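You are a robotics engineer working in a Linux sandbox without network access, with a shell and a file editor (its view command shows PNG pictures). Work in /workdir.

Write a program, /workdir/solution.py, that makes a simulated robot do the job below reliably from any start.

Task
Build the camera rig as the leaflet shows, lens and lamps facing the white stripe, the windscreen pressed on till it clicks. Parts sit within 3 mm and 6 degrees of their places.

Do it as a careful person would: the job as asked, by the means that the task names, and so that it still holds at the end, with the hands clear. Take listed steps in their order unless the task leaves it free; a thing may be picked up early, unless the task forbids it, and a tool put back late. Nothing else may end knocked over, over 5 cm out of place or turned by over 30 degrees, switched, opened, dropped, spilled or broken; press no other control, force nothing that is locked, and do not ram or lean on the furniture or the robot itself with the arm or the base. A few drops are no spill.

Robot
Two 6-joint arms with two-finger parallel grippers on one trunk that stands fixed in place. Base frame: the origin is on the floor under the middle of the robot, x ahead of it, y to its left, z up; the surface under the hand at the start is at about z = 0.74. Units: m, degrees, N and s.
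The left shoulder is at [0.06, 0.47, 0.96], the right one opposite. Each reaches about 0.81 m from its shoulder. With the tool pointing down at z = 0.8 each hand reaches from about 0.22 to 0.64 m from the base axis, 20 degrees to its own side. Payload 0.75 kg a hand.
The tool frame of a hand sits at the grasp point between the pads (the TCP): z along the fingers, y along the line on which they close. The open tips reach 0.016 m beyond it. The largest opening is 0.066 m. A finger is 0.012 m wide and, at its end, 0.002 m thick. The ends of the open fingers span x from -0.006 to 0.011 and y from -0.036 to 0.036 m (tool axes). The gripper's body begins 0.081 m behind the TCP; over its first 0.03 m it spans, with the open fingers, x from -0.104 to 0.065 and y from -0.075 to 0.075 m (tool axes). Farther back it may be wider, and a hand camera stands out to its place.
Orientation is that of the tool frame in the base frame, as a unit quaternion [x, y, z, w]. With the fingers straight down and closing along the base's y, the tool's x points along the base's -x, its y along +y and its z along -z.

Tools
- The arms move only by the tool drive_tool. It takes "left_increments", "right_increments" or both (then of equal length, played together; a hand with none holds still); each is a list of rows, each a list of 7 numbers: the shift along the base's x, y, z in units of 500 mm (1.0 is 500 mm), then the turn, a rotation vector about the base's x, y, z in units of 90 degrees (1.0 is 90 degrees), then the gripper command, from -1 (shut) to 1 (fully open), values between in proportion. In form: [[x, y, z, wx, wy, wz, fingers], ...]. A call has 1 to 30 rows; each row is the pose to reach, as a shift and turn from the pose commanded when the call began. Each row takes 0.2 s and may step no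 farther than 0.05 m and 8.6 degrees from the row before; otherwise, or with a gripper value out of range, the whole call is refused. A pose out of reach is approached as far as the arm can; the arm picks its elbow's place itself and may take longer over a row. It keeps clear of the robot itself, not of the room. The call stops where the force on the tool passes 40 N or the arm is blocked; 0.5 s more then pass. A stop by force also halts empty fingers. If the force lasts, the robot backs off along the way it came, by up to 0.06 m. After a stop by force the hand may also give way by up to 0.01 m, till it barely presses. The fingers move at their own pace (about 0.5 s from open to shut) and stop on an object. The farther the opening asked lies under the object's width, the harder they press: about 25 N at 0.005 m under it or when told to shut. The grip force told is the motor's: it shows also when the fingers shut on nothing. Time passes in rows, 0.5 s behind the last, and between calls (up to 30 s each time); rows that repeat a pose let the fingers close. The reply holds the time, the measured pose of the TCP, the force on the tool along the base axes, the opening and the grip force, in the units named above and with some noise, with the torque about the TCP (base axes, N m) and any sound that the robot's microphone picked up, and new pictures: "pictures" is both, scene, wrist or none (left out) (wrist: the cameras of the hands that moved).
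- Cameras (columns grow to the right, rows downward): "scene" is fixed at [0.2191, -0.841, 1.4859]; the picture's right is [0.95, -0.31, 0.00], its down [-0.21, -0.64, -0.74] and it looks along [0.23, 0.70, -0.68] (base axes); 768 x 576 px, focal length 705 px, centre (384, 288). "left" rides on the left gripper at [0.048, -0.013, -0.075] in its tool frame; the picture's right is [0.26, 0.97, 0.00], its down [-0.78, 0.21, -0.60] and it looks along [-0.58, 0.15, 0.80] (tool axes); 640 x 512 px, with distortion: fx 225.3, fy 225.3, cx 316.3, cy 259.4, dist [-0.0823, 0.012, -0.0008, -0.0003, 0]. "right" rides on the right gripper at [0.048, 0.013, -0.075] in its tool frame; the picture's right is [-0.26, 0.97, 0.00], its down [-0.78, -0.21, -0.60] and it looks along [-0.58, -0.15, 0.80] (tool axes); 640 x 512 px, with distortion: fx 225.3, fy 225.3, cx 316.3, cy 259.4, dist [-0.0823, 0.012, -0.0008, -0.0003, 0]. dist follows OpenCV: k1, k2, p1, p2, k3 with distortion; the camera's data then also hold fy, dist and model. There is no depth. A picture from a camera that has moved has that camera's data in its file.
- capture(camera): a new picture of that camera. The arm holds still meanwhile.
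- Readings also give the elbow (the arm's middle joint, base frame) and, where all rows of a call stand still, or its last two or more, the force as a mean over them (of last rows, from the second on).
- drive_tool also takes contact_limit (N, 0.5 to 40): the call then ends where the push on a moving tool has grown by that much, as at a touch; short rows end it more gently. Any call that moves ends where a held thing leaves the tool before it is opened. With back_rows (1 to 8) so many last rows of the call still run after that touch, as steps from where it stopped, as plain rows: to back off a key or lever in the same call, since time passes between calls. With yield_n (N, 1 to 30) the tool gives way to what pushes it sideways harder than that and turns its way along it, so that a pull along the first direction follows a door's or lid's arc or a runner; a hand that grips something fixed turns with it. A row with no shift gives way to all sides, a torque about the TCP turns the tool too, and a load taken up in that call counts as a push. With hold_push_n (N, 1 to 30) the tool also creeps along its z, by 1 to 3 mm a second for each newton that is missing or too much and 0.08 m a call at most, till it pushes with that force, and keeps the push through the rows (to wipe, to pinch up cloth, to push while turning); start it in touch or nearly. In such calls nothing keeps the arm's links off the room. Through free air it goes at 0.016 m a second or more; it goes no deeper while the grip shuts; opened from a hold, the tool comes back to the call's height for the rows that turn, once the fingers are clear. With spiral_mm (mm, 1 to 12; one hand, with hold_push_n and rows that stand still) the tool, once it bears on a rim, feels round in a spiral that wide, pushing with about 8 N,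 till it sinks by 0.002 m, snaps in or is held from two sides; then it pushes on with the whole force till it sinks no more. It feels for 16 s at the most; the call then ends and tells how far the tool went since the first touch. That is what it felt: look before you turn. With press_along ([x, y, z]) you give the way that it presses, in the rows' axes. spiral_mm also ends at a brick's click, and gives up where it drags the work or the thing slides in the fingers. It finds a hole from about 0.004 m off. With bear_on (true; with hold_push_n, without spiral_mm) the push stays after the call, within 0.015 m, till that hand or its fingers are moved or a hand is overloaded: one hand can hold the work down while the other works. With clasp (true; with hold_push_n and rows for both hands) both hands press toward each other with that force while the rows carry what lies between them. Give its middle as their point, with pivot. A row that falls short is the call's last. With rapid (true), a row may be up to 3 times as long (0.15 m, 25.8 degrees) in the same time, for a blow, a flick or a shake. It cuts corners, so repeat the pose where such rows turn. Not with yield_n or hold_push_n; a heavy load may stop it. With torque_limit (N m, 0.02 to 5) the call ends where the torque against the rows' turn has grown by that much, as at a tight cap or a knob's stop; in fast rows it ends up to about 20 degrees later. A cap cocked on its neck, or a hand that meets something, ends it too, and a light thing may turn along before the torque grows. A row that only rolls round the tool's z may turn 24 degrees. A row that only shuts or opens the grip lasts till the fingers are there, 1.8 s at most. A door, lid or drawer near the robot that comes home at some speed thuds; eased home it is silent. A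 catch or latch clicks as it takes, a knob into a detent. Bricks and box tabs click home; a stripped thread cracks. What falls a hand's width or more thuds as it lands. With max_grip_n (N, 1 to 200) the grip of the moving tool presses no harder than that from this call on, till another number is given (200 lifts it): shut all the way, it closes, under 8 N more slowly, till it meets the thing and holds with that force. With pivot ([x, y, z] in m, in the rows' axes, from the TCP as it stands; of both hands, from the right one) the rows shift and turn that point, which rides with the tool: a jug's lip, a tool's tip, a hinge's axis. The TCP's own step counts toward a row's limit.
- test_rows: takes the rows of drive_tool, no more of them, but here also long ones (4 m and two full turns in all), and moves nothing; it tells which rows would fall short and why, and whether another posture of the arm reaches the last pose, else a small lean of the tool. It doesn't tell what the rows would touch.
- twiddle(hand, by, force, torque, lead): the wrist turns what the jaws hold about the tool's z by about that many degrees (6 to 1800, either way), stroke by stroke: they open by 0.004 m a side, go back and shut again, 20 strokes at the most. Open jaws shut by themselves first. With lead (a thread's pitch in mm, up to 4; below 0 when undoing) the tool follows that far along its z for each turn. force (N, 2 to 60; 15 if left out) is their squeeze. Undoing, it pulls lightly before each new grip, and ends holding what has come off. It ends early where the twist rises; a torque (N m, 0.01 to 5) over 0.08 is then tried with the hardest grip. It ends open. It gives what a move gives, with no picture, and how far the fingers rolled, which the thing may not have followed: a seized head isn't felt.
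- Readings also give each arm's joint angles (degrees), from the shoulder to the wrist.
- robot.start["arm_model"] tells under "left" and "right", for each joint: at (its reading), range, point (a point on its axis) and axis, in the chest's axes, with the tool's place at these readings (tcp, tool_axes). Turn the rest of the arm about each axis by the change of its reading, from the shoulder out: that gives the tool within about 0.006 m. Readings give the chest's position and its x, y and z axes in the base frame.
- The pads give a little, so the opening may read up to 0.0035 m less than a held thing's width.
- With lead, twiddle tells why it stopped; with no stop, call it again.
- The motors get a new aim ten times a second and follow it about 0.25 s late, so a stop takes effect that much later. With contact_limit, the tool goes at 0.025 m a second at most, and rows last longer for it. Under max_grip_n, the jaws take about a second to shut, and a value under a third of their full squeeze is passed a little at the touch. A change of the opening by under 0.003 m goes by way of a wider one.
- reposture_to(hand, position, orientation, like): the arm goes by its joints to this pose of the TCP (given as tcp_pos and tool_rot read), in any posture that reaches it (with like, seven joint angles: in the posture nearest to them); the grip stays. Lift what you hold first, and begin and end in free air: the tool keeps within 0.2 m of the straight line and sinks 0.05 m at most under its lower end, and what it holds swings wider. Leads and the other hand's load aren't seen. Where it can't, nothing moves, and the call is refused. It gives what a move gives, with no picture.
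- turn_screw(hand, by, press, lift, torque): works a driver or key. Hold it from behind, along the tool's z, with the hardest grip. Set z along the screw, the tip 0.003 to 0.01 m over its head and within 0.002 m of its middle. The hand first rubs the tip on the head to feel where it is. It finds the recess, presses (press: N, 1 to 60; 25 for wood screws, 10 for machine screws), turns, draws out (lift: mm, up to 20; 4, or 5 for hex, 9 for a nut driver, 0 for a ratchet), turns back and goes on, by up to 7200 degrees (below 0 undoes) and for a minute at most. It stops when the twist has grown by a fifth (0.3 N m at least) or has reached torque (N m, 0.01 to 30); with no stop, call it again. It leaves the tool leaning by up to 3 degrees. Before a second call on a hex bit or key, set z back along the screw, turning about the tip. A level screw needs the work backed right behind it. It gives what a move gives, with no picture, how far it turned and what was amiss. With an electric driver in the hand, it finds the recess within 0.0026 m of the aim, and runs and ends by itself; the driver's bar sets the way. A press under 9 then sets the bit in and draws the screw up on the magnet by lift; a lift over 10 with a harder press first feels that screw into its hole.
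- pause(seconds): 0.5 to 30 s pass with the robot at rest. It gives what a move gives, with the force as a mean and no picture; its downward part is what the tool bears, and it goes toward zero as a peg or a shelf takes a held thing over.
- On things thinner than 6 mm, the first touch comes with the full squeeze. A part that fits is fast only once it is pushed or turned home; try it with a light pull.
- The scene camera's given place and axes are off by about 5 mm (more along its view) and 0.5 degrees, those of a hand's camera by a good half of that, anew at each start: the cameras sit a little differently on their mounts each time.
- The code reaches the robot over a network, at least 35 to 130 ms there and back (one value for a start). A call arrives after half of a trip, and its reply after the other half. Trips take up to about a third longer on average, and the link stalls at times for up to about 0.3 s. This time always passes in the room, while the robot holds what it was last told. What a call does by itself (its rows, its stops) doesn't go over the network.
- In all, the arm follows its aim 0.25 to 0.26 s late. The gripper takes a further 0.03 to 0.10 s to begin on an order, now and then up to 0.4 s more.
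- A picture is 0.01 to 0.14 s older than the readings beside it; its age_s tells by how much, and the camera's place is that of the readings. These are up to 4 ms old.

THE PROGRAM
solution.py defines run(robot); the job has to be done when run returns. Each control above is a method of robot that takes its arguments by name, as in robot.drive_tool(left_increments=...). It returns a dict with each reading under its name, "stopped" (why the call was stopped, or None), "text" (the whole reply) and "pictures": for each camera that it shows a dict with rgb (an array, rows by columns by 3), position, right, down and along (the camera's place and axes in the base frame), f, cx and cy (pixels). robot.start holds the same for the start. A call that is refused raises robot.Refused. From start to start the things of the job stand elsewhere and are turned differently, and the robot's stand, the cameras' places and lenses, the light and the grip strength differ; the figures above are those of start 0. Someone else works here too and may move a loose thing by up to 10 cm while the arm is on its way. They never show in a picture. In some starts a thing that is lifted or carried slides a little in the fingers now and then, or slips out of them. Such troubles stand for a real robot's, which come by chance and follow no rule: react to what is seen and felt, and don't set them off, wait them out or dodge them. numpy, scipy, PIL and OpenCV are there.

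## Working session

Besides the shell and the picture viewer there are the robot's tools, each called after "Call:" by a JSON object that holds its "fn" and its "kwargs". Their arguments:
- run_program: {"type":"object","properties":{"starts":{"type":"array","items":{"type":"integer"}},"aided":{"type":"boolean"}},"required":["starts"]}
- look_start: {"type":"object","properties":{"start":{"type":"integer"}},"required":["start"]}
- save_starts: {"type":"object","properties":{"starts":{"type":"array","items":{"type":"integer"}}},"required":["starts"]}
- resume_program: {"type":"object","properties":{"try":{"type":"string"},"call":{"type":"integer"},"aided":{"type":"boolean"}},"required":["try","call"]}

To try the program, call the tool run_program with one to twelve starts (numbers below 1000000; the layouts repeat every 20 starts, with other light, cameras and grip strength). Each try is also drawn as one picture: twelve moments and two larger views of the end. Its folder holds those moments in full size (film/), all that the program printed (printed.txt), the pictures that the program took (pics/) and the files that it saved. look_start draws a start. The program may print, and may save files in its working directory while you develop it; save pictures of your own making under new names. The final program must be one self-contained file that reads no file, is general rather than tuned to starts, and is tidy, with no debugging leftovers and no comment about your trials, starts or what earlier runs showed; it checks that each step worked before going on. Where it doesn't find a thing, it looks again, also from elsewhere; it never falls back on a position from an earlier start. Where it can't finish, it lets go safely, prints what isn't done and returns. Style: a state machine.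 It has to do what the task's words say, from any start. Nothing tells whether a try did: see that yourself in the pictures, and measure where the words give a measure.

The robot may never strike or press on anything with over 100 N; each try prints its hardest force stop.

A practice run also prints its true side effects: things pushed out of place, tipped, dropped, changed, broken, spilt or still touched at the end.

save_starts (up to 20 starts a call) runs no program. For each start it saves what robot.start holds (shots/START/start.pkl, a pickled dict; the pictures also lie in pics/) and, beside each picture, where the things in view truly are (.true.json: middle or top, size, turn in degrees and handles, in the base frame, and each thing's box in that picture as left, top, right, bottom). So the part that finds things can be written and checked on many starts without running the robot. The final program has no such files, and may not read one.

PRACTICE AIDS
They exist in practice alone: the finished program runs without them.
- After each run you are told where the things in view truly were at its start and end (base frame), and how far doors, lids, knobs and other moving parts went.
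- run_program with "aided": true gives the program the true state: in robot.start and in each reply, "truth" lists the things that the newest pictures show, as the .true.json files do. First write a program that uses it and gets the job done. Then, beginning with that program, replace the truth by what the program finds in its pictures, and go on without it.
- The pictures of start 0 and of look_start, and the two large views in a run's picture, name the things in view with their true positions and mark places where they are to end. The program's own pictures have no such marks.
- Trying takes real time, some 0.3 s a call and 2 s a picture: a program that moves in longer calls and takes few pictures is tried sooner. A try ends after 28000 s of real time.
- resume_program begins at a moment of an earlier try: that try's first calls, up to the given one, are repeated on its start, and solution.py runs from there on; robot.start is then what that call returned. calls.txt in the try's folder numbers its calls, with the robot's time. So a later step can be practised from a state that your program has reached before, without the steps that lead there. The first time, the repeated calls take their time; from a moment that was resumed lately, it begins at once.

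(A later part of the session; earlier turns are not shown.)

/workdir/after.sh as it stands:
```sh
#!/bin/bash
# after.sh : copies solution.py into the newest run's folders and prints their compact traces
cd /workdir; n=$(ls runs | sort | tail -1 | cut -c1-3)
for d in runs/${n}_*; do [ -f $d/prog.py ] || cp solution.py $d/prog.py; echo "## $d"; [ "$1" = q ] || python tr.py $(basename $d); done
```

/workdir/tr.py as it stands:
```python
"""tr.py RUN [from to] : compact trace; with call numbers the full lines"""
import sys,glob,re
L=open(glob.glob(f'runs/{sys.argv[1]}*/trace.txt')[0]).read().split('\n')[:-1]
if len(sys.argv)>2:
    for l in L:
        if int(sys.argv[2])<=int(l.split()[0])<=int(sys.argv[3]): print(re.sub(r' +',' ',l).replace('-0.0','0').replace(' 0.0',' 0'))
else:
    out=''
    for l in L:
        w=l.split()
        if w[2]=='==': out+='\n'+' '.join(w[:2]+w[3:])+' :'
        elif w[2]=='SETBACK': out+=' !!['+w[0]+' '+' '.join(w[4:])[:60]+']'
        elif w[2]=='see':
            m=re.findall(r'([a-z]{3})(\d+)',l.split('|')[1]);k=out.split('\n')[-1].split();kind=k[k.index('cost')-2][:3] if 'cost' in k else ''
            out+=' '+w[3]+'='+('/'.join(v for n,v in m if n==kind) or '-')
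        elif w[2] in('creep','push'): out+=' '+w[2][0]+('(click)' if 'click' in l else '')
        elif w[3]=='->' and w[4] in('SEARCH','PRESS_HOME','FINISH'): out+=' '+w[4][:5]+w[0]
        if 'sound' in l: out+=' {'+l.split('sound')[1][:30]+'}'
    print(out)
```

Call:
{"fn": "run_program", "kwargs": {"starts": [212,213,214,215,216,217,218,219,222,223,224,231]}}

```text
start 212: the program ran to its end; ended at 803 s after 319 calls; force stops 0; side effects: none; picture: runs/022_start212/film.png
truly, at the start (base frame, m): rig base middle [0.536, -0.008, 0.751], turned -86.0 degrees; camera riser middle [0.32, 0.146, 0.758], turned 161.0 degrees; video camera middle [0.36, -0.022, 0.773], turned 1.0 degrees; blue battery middle [0.295, 0.256, 0.764], turned -114.0 degrees; memory drive middle [0.356, -0.269, 0.768], turned -91.0 degrees; microphone holder middle [0.401, 0.08, 0.757], turned -167.0 degrees; pencil microphone middle [0.641, 0.199, 0.772], turned -48.0 degrees; shutter remote middle [0.398, -0.454, 0.768], turned 148.0 degrees; lamp pole middle [0.437, 0.243, 0.788], turned -100.0 degrees; panel lamp middle [0.614, 0.322, 0.777], turned 82.0 degrees; amber filter middle [0.452, 0.332, 0.781], turned -100.0 degrees; blue battery middle [0.594, 0.236, 0.764], turned -158.0 degrees; lamp pole middle [0.426, -0.278, 0.788], turned -91.0 degrees; panel lamp middle [0.609, -0.431, 0.777], turned 54.0 degrees; amber filter middle [0.425, -0.368, 0.781], turned -91.0 degrees; blue battery middle [0.375, -0.162, 0.764], turned -132.0 degrees
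truly, at the end (base frame, m): rig base middle [0.536, -0.008, 0.751], turned -86.0 degrees; camera riser middle [0.536, -0.008, 0.772], turned 94.0 degrees; video camera middle [0.521, -0.009, 0.813], turned -87.0 degrees; blue battery middle [0.55, -0.142, 0.884], turned 94.0 degrees; memory drive middle [0.534, 0.032, 0.846], turned -87.0 degrees; microphone holder middle [0.536, -0.005, 0.853], turned 93.0 degrees; pencil microphone middle [0.535, -0.005, 0.885], turned -84.0 degrees; shutter remote middle [0.512, -0.095, 0.776], turned 94.0 degrees; lamp pole middle [0.527, 0.126, 0.788], turned -86.0 degrees; panel lamp middle [0.528, 0.126, 0.853], turned -85.0 degrees; amber filter middle [0.516, 0.125, 0.877], turned -85.0 degrees; blue battery middle [0.533, 0.126, 0.884], turned -85.0 degrees; lamp pole middle [0.545, -0.143, 0.788], turned -86.0 degrees; panel lamp middle [0.545, -0.143, 0.853], turned -86.0 degrees; amber filter middle [0.534, -0.144, 0.877], turned -86.0 degrees; blue battery middle [0.538, -0.043, 0.84], turned -87.0 degrees
camera: the part lies the other way round
The rig is built.
clock 803 calls 319 real 2278 cpu 286 mem 293 {'camera': 2, 'right battery': 1}

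start 213: the program ran to its end; ended at 925 s after 370 calls; force stops 0; side effects: none; picture: runs/022_start213/film.png
truly, at the start (base frame, m): rig base middle [0.478, 0.038, 0.751], turned 87.0 degrees; camera riser middle [0.605, 0.292, 0.758], turned -54.0 degrees; video camera middle [0.291, 0.025, 0.773], turned -176.0 degrees; blue battery middle [0.244, 0.128, 0.764], turned -178.0 degrees; memory drive middle [0.384, -0.22, 0.768], turned -91.0 degrees; microphone holder middle [0.255, -0.097, 0.757], turned -141.0 degrees; pencil microphone middle [0.606, 0.119, 0.772], turned -117.0 degrees; shutter remote middle [0.524, -0.258, 0.768], turned -177.0 degrees; lamp pole middle [0.386, 0.345, 0.788], turned -72.0 degrees; panel lamp middle [0.464, 0.321, 0.777], turned 80.0 degrees; amber filter middle [0.357, 0.43, 0.781], turned -72.0 degrees; blue battery middle [0.357, 0.193, 0.764], turned 125.0 degrees; lamp pole middle [0.454, -0.23, 0.788], turned -91.0 degrees; panel lamp middle [0.592, -0.112, 0.777], turned -106.0 degrees; amber filter middle [0.453, -0.32, 0.781], turned -91.0 degrees; blue battery middle [0.515, -0.207, 0.764], turned 4.0 degrees
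truly, at the end (base frame, m): rig base middle [0.478, 0.038, 0.751], turned 87.0 degrees; camera riser middle [0.478, 0.038, 0.772], turned -93.0 degrees; video camera middle [0.493, 0.037, 0.813], turned 87.0 degrees; blue battery middle [0.479, 0.173, 0.884], turned -93.0 degrees; memory drive middle [0.476, -0.002, 0.846], turned -93.0 degrees; microphone holder middle [0.477, 0.035, 0.853], turned -93.0 degrees; pencil microphone middle [0.477, 0.034, 0.885], turned -130.0 degrees; shutter remote middle [0.512, 0.121, 0.776], turned -92.0 degrees; lamp pole middle [0.484, 0.173, 0.788], turned -3.0 degrees; panel lamp middle [0.484, 0.173, 0.853], turned 87.0 degrees; amber filter middle [0.495, 0.173, 0.877], turned 87.0 degrees; blue battery middle [0.479, 0.074, 0.84], turned 87.0 degrees; lamp pole middle [0.472, -0.097, 0.788], turned -3.0 degrees; panel lamp middle [0.472, -0.097, 0.853], turned 87.0 degrees; amber filter middle [0.483, -0.098, 0.877], turned -93.0 degrees; blue battery middle [0.467, -0.096, 0.884], turned -93.0 degrees
left lamp: stopped in row 8 (left hand): the held thing left the tool;
The rig is built.
clock 925 calls 370 real 2523 cpu 326 mem 298 {'remote': 1, 'left lamp': 3, 'right lamp': 1}

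start 214: the program ran to its end; ended at 786 s after 343 calls; force stops 0; side effects: none; picture: runs/022_start214/film.png
truly, at the start (base frame, m): rig base middle [0.456, 0.036, 0.751], turned -91.0 degrees; camera riser middle [0.252, 0.173, 0.758], turned -112.0 degrees; video camera middle [0.27, 0.013, 0.773], turned 62.0 degrees; blue battery middle [0.46, 0.35, 0.764], turned -136.0 degrees; memory drive middle [0.242, -0.123, 0.768], turned -94.0 degrees; microphone holder middle [0.351, 0.15, 0.757], turned -45.0 degrees; pencil microphone middle [0.374, 0.254, 0.772], turned -4.0 degrees; shutter remote middle [0.309, -0.384, 0.768], turned 72.0 degrees; lamp pole middle [0.355, 0.344, 0.788], turned -91.0 degrees; panel lamp middle [0.454, 0.294, 0.777], turned 7.0 degrees; amber filter middle [0.355, 0.434, 0.781], turned -91.0 degrees; blue battery middle [0.432, 0.392, 0.764], turned 10.0 degrees; lamp pole middle [0.311, -0.137, 0.788], turned -94.0 degrees; panel lamp middle [0.423, -0.434, 0.777], turned -176.0 degrees; amber filter middle [0.305, -0.226, 0.781], turned -94.0 degrees; blue battery middle [0.529, -0.228, 0.764], turned 115.0 degrees
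truly, at the end (base frame, m): rig base middle [0.456, 0.036, 0.751], turned -91.0 degrees; camera riser middle [0.457, 0.036, 0.772], turned -91.0 degrees; video camera middle [0.442, 0.037, 0.813], turned -91.0 degrees; blue battery middle [0.465, 0.171, 0.884], turned -91.0 degrees; memory drive middle [0.458, 0.077, 0.846], turned -92.0 degrees; microphone holder middle [0.457, 0.04, 0.853], turned -92.0 degrees; pencil microphone middle [0.457, 0.04, 0.885], turned -85.0 degrees; shutter remote middle [0.424, -0.048, 0.776], turned -92.0 degrees; lamp pole middle [0.46, 0.171, 0.788], turned -91.0 degrees; panel lamp middle [0.46, 0.171, 0.853], turned -91.0 degrees; amber filter middle [0.448, 0.172, 0.877], turned -91.0 degrees; blue battery middle [0.458, -0.099, 0.884], turned -92.0 degrees; lamp pole middle [0.453, -0.099, 0.788], turned 179.0 degrees; panel lamp middle [0.453, -0.098, 0.853], turned -91.0 degrees; amber filter middle [0.442, -0.098, 0.877], turned -91.0 degrees; blue battery middle [0.456, 0.001, 0.84], turned 89.0 degrees
right filter: the part has slid in the fingers
The rig is built.
clock 786 calls 343 real 2266 cpu 274 mem 287 {'right battery': 1, 'right filter': 1}

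start 215: the program ran to its end; ended at 702 s after 312 calls; force stops 0; side effects: none; picture: runs/022_start215/film.png
truly, at the start (base frame, m): rig base middle [0.42, 0.1, 0.751], turned -90.0 degrees; camera riser middle [0.236, 0.25, 0.758], turned -76.0 degrees; video camera middle [0.25, 0.085, 0.773], turned -43.0 degrees; blue battery middle [0.303, 0.233, 0.764], turned 32.0 degrees; memory drive middle [0.224, -0.116, 0.768], turned -94.0 degrees; microphone holder middle [0.314, -0.042, 0.757], turned 15.0 degrees; pencil microphone middle [0.592, 0.278, 0.772], turned 169.0 degrees; shutter remote middle [0.446, -0.16, 0.768], turned 166.0 degrees; lamp pole middle [0.394, 0.362, 0.788], turned -116.0 degrees; panel lamp middle [0.552, 0.344, 0.777], turned 9.0 degrees; amber filter middle [0.432, 0.443, 0.781], turned -116.0 degrees; blue battery middle [0.243, 0.327, 0.764], turned 99.0 degrees; lamp pole middle [0.293, -0.129, 0.788], turned -94.0 degrees; panel lamp middle [0.366, -0.326, 0.777], turned -95.0 degrees; amber filter middle [0.288, -0.219, 0.781], turned -94.0 degrees; blue battery middle [0.367, -0.21, 0.764], turned 146.0 degrees
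truly, at the end (base frame, m): rig base middle [0.42, 0.1, 0.751], turned -90.0 degrees; camera riser middle [0.42, 0.1, 0.772], turned -90.0 degrees; video camera middle [0.405, 0.1, 0.813], turned -91.0 degrees; blue battery middle [0.42, 0.063, 0.84], turned 89.0 degrees; memory drive middle [0.421, 0.14, 0.846], turned -90.0 degrees; microphone holder middle [0.421, 0.102, 0.853], turned -1.0 degrees; pencil microphone middle [0.42, 0.102, 0.885], turned 134.0 degrees; shutter remote middle [0.39, 0.015, 0.776], turned 90.0 degrees; lamp pole middle [0.42, 0.235, 0.788], turned -90.0 degrees; panel lamp middle [0.42, 0.235, 0.853], turned -90.0 degrees; amber filter middle [0.409, 0.235, 0.877], turned -90.0 degrees; blue battery middle [0.425, 0.235, 0.884], turned 90.0 degrees; lamp pole middle [0.42, -0.035, 0.788], turned -90.0 degrees; panel lamp middle [0.42, -0.035, 0.853], turned -89.0 degrees; amber filter middle [0.408, -0.035, 0.877], turned -89.0 degrees; blue battery middle [0.425, -0.035, 0.884], turned -89.0 degrees
right filter: the part has slid in the fingers
The rig is built.
clock 702 calls 312 real 2153 cpu 260 mem 306 {'right filter': 1}

start 216: the program ran to its end; ended at 717 s after 279 calls; force stops 0; side effects: none; picture: runs/022_start216/film.png
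truly, at the start (base frame, m): rig base middle [0.533, -0.054, 0.751], turned -89.0 degrees; camera riser middle [0.254, 0.026, 0.758], turned -89.0 degrees; video camera middle [0.371, -0.113, 0.773], turned -166.0 degrees; blue battery middle [0.366, 0.053, 0.764], turned -152.0 degrees; memory drive middle [0.325, -0.282, 0.768], turned -90.0 degrees; microphone holder middle [0.355, -0.018, 0.757], turned -144.0 degrees; pencil microphone middle [0.32, 0.038, 0.772], turned 13.0 degrees; shutter remote middle [0.249, -0.171, 0.768], turned -155.0 degrees; lamp pole middle [0.39, 0.223, 0.788], turned -98.0 degrees; panel lamp middle [0.573, 0.251, 0.777], turned -114.0 degrees; amber filter middle [0.401, 0.312, 0.781], turned -98.0 degrees; blue battery middle [0.317, 0.126, 0.764], turned -22.0 degrees; lamp pole middle [0.395, -0.29, 0.788], turned -90.0 degrees; panel lamp middle [0.457, -0.492, 0.777], turned 166.0 degrees; amber filter middle [0.396, -0.38, 0.781], turned -90.0 degrees; blue battery middle [0.536, -0.262, 0.764], turned -149.0 degrees
truly, at the end (base frame, m): rig base middle [0.533, -0.054, 0.751], turned -89.0 degrees; camera riser middle [0.533, -0.054, 0.772], turned 91.0 degrees; video camera middle [0.518, -0.055, 0.813], turned -88.0 degrees; blue battery middle [0.541, -0.188, 0.884], turned -88.0 degrees; memory drive middle [0.531, -0.015, 0.846], turned 92.0 degrees; microphone holder middle [0.533, -0.051, 0.853], turned -178.0 degrees; pencil microphone middle [0.533, -0.052, 0.885], turned 31.0 degrees; shutter remote middle [0.505, -0.14, 0.776], turned 91.0 degrees; lamp pole middle [0.53, 0.081, 0.788], turned 1.0 degrees; panel lamp middle [0.53, 0.081, 0.853], turned -88.0 degrees; amber filter middle [0.518, 0.081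, 0.877], turned 92.0 degrees; blue battery middle [0.535, 0.081, 0.884], turned 93.0 degrees; lamp pole middle [0.536, -0.189, 0.788], turned -88.0 degrees; panel lamp middle [0.536, -0.189, 0.853], turned -88.0 degrees; amber filter middle [0.525, -0.189, 0.877], turned -89.0 degrees; blue battery middle [0.535, -0.091, 0.84], turned -88.0 degrees
The rig is built.
clock 716 calls 279 real 2122 cpu 259 mem 292 {}

start 217: the program ran to its end; ended at 770 s after 313 calls; force stops 0; side effects: none; picture: runs/022_start217/film.png
truly, at the start (base frame, m): rig base middle [0.47, -0.05, 0.751], turned -90.0 degrees; camera riser middle [0.58, 0.223, 0.758], turned 143.0 degrees; video camera middle [0.337, -0.023, 0.773], turned -86.0 degrees; blue battery middle [0.275, 0.134, 0.764], turned 95.0 degrees; memory drive middle [0.345, -0.283, 0.768], turned -87.0 degrees; microphone holder middle [0.302, -0.206, 0.757], turned -52.0 degrees; pencil microphone middle [0.256, -0.006, 0.772], turned -177.0 degrees; shutter remote middle [0.576, -0.322, 0.768], turned 34.0 degrees; lamp pole middle [0.386, 0.225, 0.788], turned -105.0 degrees; panel lamp middle [0.605, -0.143, 0.777], turned 28.0 degrees; amber filter middle [0.407, 0.312, 0.781], turned -105.0 degrees; blue battery middle [0.241, 0.254, 0.764], turned -171.0 degrees; lamp pole middle [0.416, -0.288, 0.788], turned -87.0 degrees; panel lamp middle [0.308, -0.49, 0.777], turned -7.0 degrees; amber filter middle [0.421, -0.378, 0.781], turned -87.0 degrees; blue battery middle [0.544, -0.276, 0.764], turned 150.0 degrees
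truly, at the end (base frame, m): rig base middle [0.47, -0.05, 0.751], turned -90.0 degrees; camera riser middle [0.47, -0.05, 0.772], turned 90.0 degrees; video camera middle [0.455, -0.051, 0.813], turned -89.0 degrees; blue battery middle [0.476, 0.085, 0.884], turned 91.0 degrees; memory drive middle [0.47, -0.01, 0.846], turned -89.0 degrees; microphone holder middle [0.471, -0.047, 0.853], turned 91.0 degrees; pencil microphone middle [0.471, -0.047, 0.885], turned 122.0 degrees; shutter remote middle [0.44, -0.135, 0.776], turned 90.0 degrees; lamp pole middle [0.47, 0.085, 0.788], turned -90.0 degrees; panel lamp middle [0.47, -0.185, 0.853], turned -90.0 degrees; amber filter middle [0.459, 0.084, 0.877], turned -89.0 degrees; lamp pole middle [0.47, -0.185, 0.788], turned -90.0 degrees; panel lamp middle [0.47, 0.085, 0.853], turned -89.0 degrees; amber filter middle [0.458, -0.185, 0.877], turned -90.0 degrees; blue battery middle [0.471, -0.086, 0.84], turned 91.0 degrees; green windscreen middle [0.471, -0.047, 0.913], turned -100.0 degrees
left lamp: the part has slid in the fingers
The rig is built.
clock 770 calls 313 real 2316 cpu 303 mem 297 {'left lamp': 2, 'right battery': 1}

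start 218: the program ran to its end; ended at 842 s after 338 calls; force stops 0; side effects: none; picture: runs/022_start218/film.png
truly, at the start (base frame, m): rig base middle [0.47, 0.0, 0.751], turned -90.0 degrees; camera riser middle [0.355, -0.044, 0.758], turned -101.0 degrees; video camera middle [0.272, -0.122, 0.773], turned -90.0 degrees; blue battery middle [0.503, 0.349, 0.764], turned -37.0 degrees; memory drive middle [0.336, -0.228, 0.768], turned -95.0 degrees; microphone holder middle [0.25, 0.001, 0.757], turned -128.0 degrees; pencil microphone middle [0.608, 0.151, 0.772], turned 169.0 degrees; shutter remote middle [0.253, -0.26, 0.768], turned -162.0 degrees; lamp pole middle [0.336, 0.219, 0.788], turned -103.0 degrees; panel lamp middle [0.617, 0.378, 0.777], turned 159.0 degrees; amber filter middle [0.355, 0.307, 0.781], turned -103.0 degrees; blue battery middle [0.448, 0.306, 0.764], turned -76.0 degrees; lamp pole middle [0.405, -0.242, 0.788], turned -95.0 degrees; panel lamp middle [0.552, -0.452, 0.777], turned -145.0 degrees; amber filter middle [0.398, -0.332, 0.781], turned -95.0 degrees; blue battery middle [0.493, -0.211, 0.756], turned -1.0 degrees
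truly, at the end (base frame, m): rig base middle [0.47, 0.0, 0.751], turned -90.0 degrees; camera riser middle [0.47, 0.0, 0.772], turned -90.0 degrees; video camera middle [0.454, -0.001, 0.813], turned -90.0 degrees; blue battery middle [0.475, 0.134, 0.884], turned -90.0 degrees; memory drive middle [0.469, 0.039, 0.846], turned 90.0 degrees; microphone holder middle [0.469, 0.002, 0.853], turned -180.0 degrees; pencil microphone middle [0.469, 0.002, 0.885], turned 152.0 degrees; shutter remote middle [0.44, -0.085, 0.776], turned -90.0 degrees; lamp pole middle [0.47, 0.135, 0.788], turned -90.0 degrees; panel lamp middle [0.47, 0.135, 0.853], turned -90.0 degrees; amber filter middle [0.459, 0.134, 0.877], turned -90.0 degrees; blue battery middle [0.469, -0.037, 0.84], turned -90.0 degrees; lamp pole middle [0.47, -0.135, 0.788], turned -90.0 degrees; panel lamp middle [0.47, -0.135, 0.853], turned -90.0 degrees; amber filter middle [0.458, -0.135, 0.877], turned -90.0 degrees; blue battery middle [0.475, -0.135, 0.884], turned -90.0 degrees
The rig is built.
clock 842 calls 338 real 2355 cpu 279 mem 305 {'remote': 1, 'right battery': 2}

start 219: the program ran to its end; ended at 818 s after 373 calls; force stops 0; side effects: none; picture: runs/022_start219/film.png
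truly, at the start (base frame, m): rig base middle [0.52, 0.0, 0.751], turned -90.0 degrees; camera riser middle [0.42, -0.014, 0.758], turned -84.0 degrees; video camera middle [0.345, -0.029, 0.773], turned -94.0 degrees; blue battery middle [0.451, 0.244, 0.764], turned 136.0 degrees; memory drive middle [0.37, -0.22, 0.768], turned -89.0 degrees; microphone holder middle [0.501, -0.226, 0.757], turned -87.0 degrees; pencil microphone middle [0.398, 0.119, 0.772], turned 80.0 degrees; shutter remote middle [0.619, -0.065, 0.768], turned -83.0 degrees; lamp pole middle [0.402, 0.244, 0.788], turned -108.0 degrees; panel lamp middle [0.679, 0.393, 0.777], turned 25.0 degrees; amber filter middle [0.429, 0.33, 0.781], turned -108.0 degrees; blue battery middle [0.352, 0.068, 0.764], turned -6.0 degrees; lamp pole middle [0.44, -0.227, 0.788], turned -89.0 degrees; panel lamp middle [0.612, -0.346, 0.777], turned 27.0 degrees; amber filter middle [0.442, -0.317, 0.781], turned -89.0 degrees; blue battery middle [0.282, -0.052, 0.764], turned 89.0 degrees
truly, at the end (base frame, m): rig base middle [0.52, 0.0, 0.751], turned -90.0 degrees; camera riser middle [0.52, 0.0, 0.772], turned 90.0 degrees; video camera middle [0.505, 0.001, 0.813], turned -90.0 degrees; blue battery middle [0.525, 0.135, 0.884], turned -89.0 degrees; memory drive middle [0.521, 0.041, 0.846], turned 90.0 degrees; microphone holder middle [0.521, 0.004, 0.853], turned 90.0 degrees; pencil microphone middle [0.521, 0.004, 0.885], turned 122.0 degrees; shutter remote middle [0.49, -0.085, 0.776], turned -90.0 degrees; lamp pole middle [0.52, 0.135, 0.788], turned -89.0 degrees; panel lamp middle [0.52, 0.135, 0.853], turned -88.0 degrees; amber filter middle [0.508, 0.134, 0.877], turned -88.0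 degrees; blue battery middle [0.52, -0.035, 0.84], turned -90.0 degrees; lamp pole middle [0.52, -0.135, 0.788], turned -90.0 degrees; panel lamp middle [0.52, -0.135, 0.853], turned -89.0 degrees; amber filter middle [0.508, -0.135, 0.877], turned -89.0 degrees; blue battery middle [0.525, -0.136, 0.884], turned 91.0 degrees
right pole: the part won't go in
The rig is built.
clock 818 calls 373 real 2428 cpu 291 mem 296 {'riser': 1, 'right pole': 1}

start 222: the program ran to its end; ended at 818 s after 323 calls; force stops 0; side effects: none; picture: runs/022_start222/film.png
truly, at the start (base frame, m): rig base middle [0.528, -0.049, 0.751], turned -88.0 degrees; camera riser middle [0.584, 0.226, 0.758], turned -116.0 degrees; video camera middle [0.346, -0.079, 0.773], turned 159.0 degrees; blue battery middle [0.367, 0.007, 0.764], turned 26.0 degrees; memory drive middle [0.345, -0.243, 0.768], turned -104.0 degrees; microphone holder middle [0.574, -0.4, 0.757], turned 26.0 degrees; pencil microphone middle [0.665, 0.148, 0.772], turned -84.0 degrees; shutter remote middle [0.581, -0.336, 0.768], turned -66.0 degrees; lamp pole middle [0.407, 0.137, 0.788], turned -85.0 degrees; panel lamp middle [0.52, 0.187, 0.777], turned -87.0 degrees; amber filter middle [0.397, 0.227, 0.781], turned -85.0 degrees; blue battery middle [0.346, 0.338, 0.764], turned 17.0 degrees; lamp pole middle [0.411, -0.268, 0.788], turned -104.0 degrees; panel lamp middle [0.704, -0.415, 0.777], turned -8.0 degrees; amber filter middle [0.39, -0.356, 0.781], turned -104.0 degrees; blue battery middle [0.665, -0.298, 0.764], turned -56.0 degrees
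truly, at the end (base frame, m): rig base middle [0.528, -0.049, 0.751], turned -88.0 degrees; camera riser middle [0.528, -0.049, 0.772], turned -88.0 degrees; video camera middle [0.513, -0.049, 0.813], turned -89.0 degrees; blue battery middle [0.528, -0.085, 0.84], turned -89.0 degrees; memory drive middle [0.527, -0.009, 0.846], turned -87.0 degrees; microphone holder middle [0.528, -0.046, 0.853], turned -179.0 degrees; pencil microphone middle [0.528, -0.045, 0.885], turned -104.0 degrees; shutter remote middle [0.501, -0.135, 0.776], turned -88.0 degrees; lamp pole middle [0.522, 0.086, 0.788], turned 2.0 degrees; panel lamp middle [0.523, 0.086, 0.853], turned -88.0 degrees; amber filter middle [0.512, 0.086, 0.877], turned -88.0 degrees; blue battery middle [0.528, 0.087, 0.884], turned 92.0 degrees; lamp pole middle [0.533, -0.183, 0.788], turned -178.0 degrees; panel lamp middle [0.533, -0.183, 0.853], turned -88.0 degrees; amber filter middle [0.522, -0.184, 0.877], turned -88.0 degrees; blue battery middle [0.538, -0.183, 0.884], turned -88.0 degrees
The rig is built.
clock 818 calls 323 real 2312 cpu 298 mem 303 {'riser': 1, 'right lamp': 1}

start 223: the program ran to its end; ended at 709 s after 294 calls; force stops 0; side effects: none; picture: runs/022_start223/film.png
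truly, at the start (base frame, m): rig base middle [0.445, -0.056, 0.751], turned -103.0 degrees; camera riser middle [0.269, -0.004, 0.758], turned 102.0 degrees; video camera middle [0.249, -0.166, 0.773], turned -65.0 degrees; blue battery middle [0.523, 0.271, 0.764], turned -136.0 degrees; memory drive middle [0.259, -0.282, 0.768], turned -91.0 degrees; microphone holder middle [0.398, -0.268, 0.757], turned -72.0 degrees; pencil microphone middle [0.535, 0.175, 0.772], turned 120.0 degrees; shutter remote middle [0.422, -0.406, 0.768], turned -26.0 degrees; lamp pole middle [0.313, 0.185, 0.788], turned -97.0 degrees; panel lamp middle [0.283, 0.419, 0.777], turned -11.0 degrees; amber filter middle [0.323, 0.274, 0.781], turned -97.0 degrees; blue battery middle [0.434, 0.272, 0.764], turned -150.0 degrees; lamp pole middle [0.329, -0.291, 0.788], turned -91.0 degrees; panel lamp middle [0.532, -0.312, 0.777], turned -144.0 degrees; amber filter middle [0.329, -0.381, 0.781], turned -91.0 degrees; blue battery middle [0.355, -0.488, 0.764], turned 15.0 degrees
truly, at the end (base frame, m): rig base middle [0.445, -0.056, 0.751], turned -103.0 degrees; camera riser middle [0.445, -0.056, 0.772], turned 77.0 degrees; video camera middle [0.43, -0.053, 0.813], turned -102.0 degrees; blue battery middle [0.48, 0.074, 0.884], turned -103.0 degrees; memory drive middle [0.454, -0.017, 0.846], turned 78.0 degrees; microphone holder middle [0.446, -0.053, 0.853], turned -102.0 degrees; pencil microphone middle [0.446, -0.053, 0.885], turned 52.0 degrees; shutter remote middle [0.396, -0.132, 0.776], turned -103.0 degrees; lamp pole middle [0.475, 0.076, 0.788], turned -13.0 degrees; panel lamp middle [0.475, 0.076, 0.853], turned -103.0 degrees; amber filter middle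 [0.464, 0.078, 0.877], turned -103.0 degrees; blue battery middle [0.419, -0.188, 0.884], turned -103.0 degrees; lamp pole middle [0.414, -0.187, 0.788], turned -13.0 degrees; panel lamp middle [0.414, -0.187, 0.853], turned -103.0 degrees; amber filter middle [0.403, -0.184, 0.877], turned -103.0 degrees; blue battery middle [0.437, -0.091, 0.84], turned 77.0 degrees
The rig is built.
clock 709 calls 294 real 2184 cpu 274 mem 298 {'right battery': 1}

start 224: the program ran to its end; ended at 704 s after 292 calls; force stops 0; side effects: none; picture: runs/022_start224/film.png
truly, at the start (base frame, m): rig base middle [0.446, -0.052, 0.751], turned -93.0 degrees; camera riser middle [0.308, 0.082, 0.758], turned -11.0 degrees; video camera middle [0.289, -0.134, 0.773], turned -99.0 degrees; blue battery middle [0.271, -0.005, 0.764], turned -103.0 degrees; memory drive middle [0.352, -0.275, 0.768], turned -91.0 degrees; microphone holder middle [0.584, -0.146, 0.757], turned -112.0 degrees; pencil microphone middle [0.424, 0.457, 0.772], turned 62.0 degrees; shutter remote middle [0.514, -0.352, 0.768], turned 153.0 degrees; lamp pole middle [0.439, 0.218, 0.788], turned -92.0 degrees; panel lamp middle [0.584, 0.004, 0.777], turned -87.0 degrees; amber filter middle [0.441, 0.308, 0.781], turned -92.0 degrees; blue battery middle [0.522, 0.218, 0.764], turned -1.0 degrees; lamp pole middle [0.422, -0.285, 0.788], turned -91.0 degrees; panel lamp middle [0.703, -0.267, 0.777], turned 152.0 degrees; amber filter middle [0.421, -0.375, 0.781], turned -91.0 degrees; blue battery middle [0.287, -0.462, 0.764], turned 79.0 degrees
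truly, at the end (base frame, m): rig base middle [0.446, -0.052, 0.751], turned -93.0 degrees; camera riser middle [0.445, -0.053, 0.772], turned -92.0 degrees; video camera middle [0.43, -0.052, 0.813], turned -92.0 degrees; blue battery middle [0.445, -0.089, 0.84], turned -92.0 degrees; memory drive middle [0.447, -0.013, 0.846], turned 88.0 degrees; microphone holder middle [0.445, -0.05, 0.853], turned -92.0 degrees; pencil microphone middle [0.445, -0.051, 0.885], turned -85.0 degrees; shutter remote middle [0.411, -0.136, 0.776], turned 87.0 degrees; lamp pole middle [0.453, 0.082, 0.788], turned -93.0 degrees; panel lamp middle [0.453, 0.082, 0.853], turned -92.0 degrees; amber filter middle [0.441, 0.083, 0.877], turned -92.0 degrees; blue battery middle [0.458, 0.082, 0.884], turned -92.0 degrees; lamp pole middle [0.439, -0.187, 0.788], turned -93.0 degrees; panel lamp middle [0.439, -0.187, 0.853], turned -93.0 degrees; amber filter middle [0.428, -0.186, 0.877], turned -93.0 degrees; blue battery middle [0.444, -0.188, 0.884], turned 87.0 degrees
The rig is built.
clock 704 calls 292 real 2135 cpu 269 mem 301 {}

start 231: the program ran to its end; ended at 851 s after 340 calls; force stops 0; side effects: none; picture: runs/022_start231/film.png
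truly, at the start (base frame, m): rig base middle [0.459, -0.049, 0.751], turned -90.0 degrees; camera riser middle [0.304, 0.031, 0.758], turned 96.0 degrees; video camera middle [0.281, -0.106, 0.773], turned -100.0 degrees; blue battery middle [0.347, 0.096, 0.764], turned -142.0 degrees; memory drive middle [0.341, -0.277, 0.768], turned -87.0 degrees; microphone holder middle [0.379, -0.464, 0.757], turned 169.0 degrees; pencil microphone middle [0.364, -0.053, 0.772], turned -18.0 degrees; shutter remote middle [0.537, -0.26, 0.768], turned 175.0 degrees; lamp pole middle [0.445, 0.239, 0.788], turned -90.0 degrees; panel lamp middle [0.577, 0.158, 0.777], turned -180.0 degrees; amber filter middle [0.445, 0.329, 0.781], turned -90.0 degrees; blue battery middle [0.262, 0.157, 0.764], turned -112.0 degrees; lamp pole middle [0.412, -0.281, 0.788], turned -87.0 degrees; panel lamp middle [0.504, -0.332, 0.777], turned 114.0 degrees; amber filter middle [0.417, -0.371, 0.781], turned -87.0 degrees; blue battery middle [0.355, -0.121, 0.764], turned 110.0 degrees
truly, at the end (base frame, m): rig base middle [0.459, -0.049, 0.751], turned -90.0 degrees; camera riser middle [0.459, -0.049, 0.772], turned 91.0 degrees; video camera middle [0.444, -0.05, 0.813], turned -89.0 degrees; blue battery middle [0.464, 0.086, 0.884], turned -89.0 degrees; memory drive middle [0.458, -0.009, 0.846], turned -89.0 degrees; microphone holder middle [0.458, -0.046, 0.853], turned -179.0 degrees; pencil microphone middle [0.458, -0.046, 0.885], turned -3.0 degrees; shutter remote middle [0.43, -0.135, 0.776], turned 90.0 degrees; lamp pole middle [0.458, 0.086, 0.788], turned -89.0 degrees; panel lamp middle [0.459, -0.184, 0.853], turned -90.0 degrees; amber filter middle [0.447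, 0.085, 0.877], turned -89.0 degrees; blue battery middle [0.464, -0.184, 0.884], turned -89.0 degrees; lamp pole middle [0.46, -0.184, 0.788], turned -90.0 degrees; panel lamp middle [0.458, 0.086, 0.853], turned -89.0 degrees; amber filter middle [0.448, -0.184, 0.877], turned -90.0 degrees; blue battery middle [0.46, -0.085, 0.84], turned 91.0 degrees
The rig is built.
clock 851 calls 340 real 2412 cpu 324 mem 309 {'left lamp': 1, 'right lamp': 1}
```

```bash
cd /workdir && ./after.sh q >/dev/null; cp -r src src_022; ls runs/022_start217 runs/022_start217/film
```

```text
runs/022_start217:
calls.txt
film
film.png
log.pkl
pics
printed.txt
prog.py
solution.py
trace.txt

runs/022_start217/film:
00_0s.png
01_51s.png
02_91s.png
03_120s.png
04_152s.png
05_191s.png
06_258s.png
07_327s.png
08_408s.png
09_511s.png
10_668s.png
11_770s.png
```

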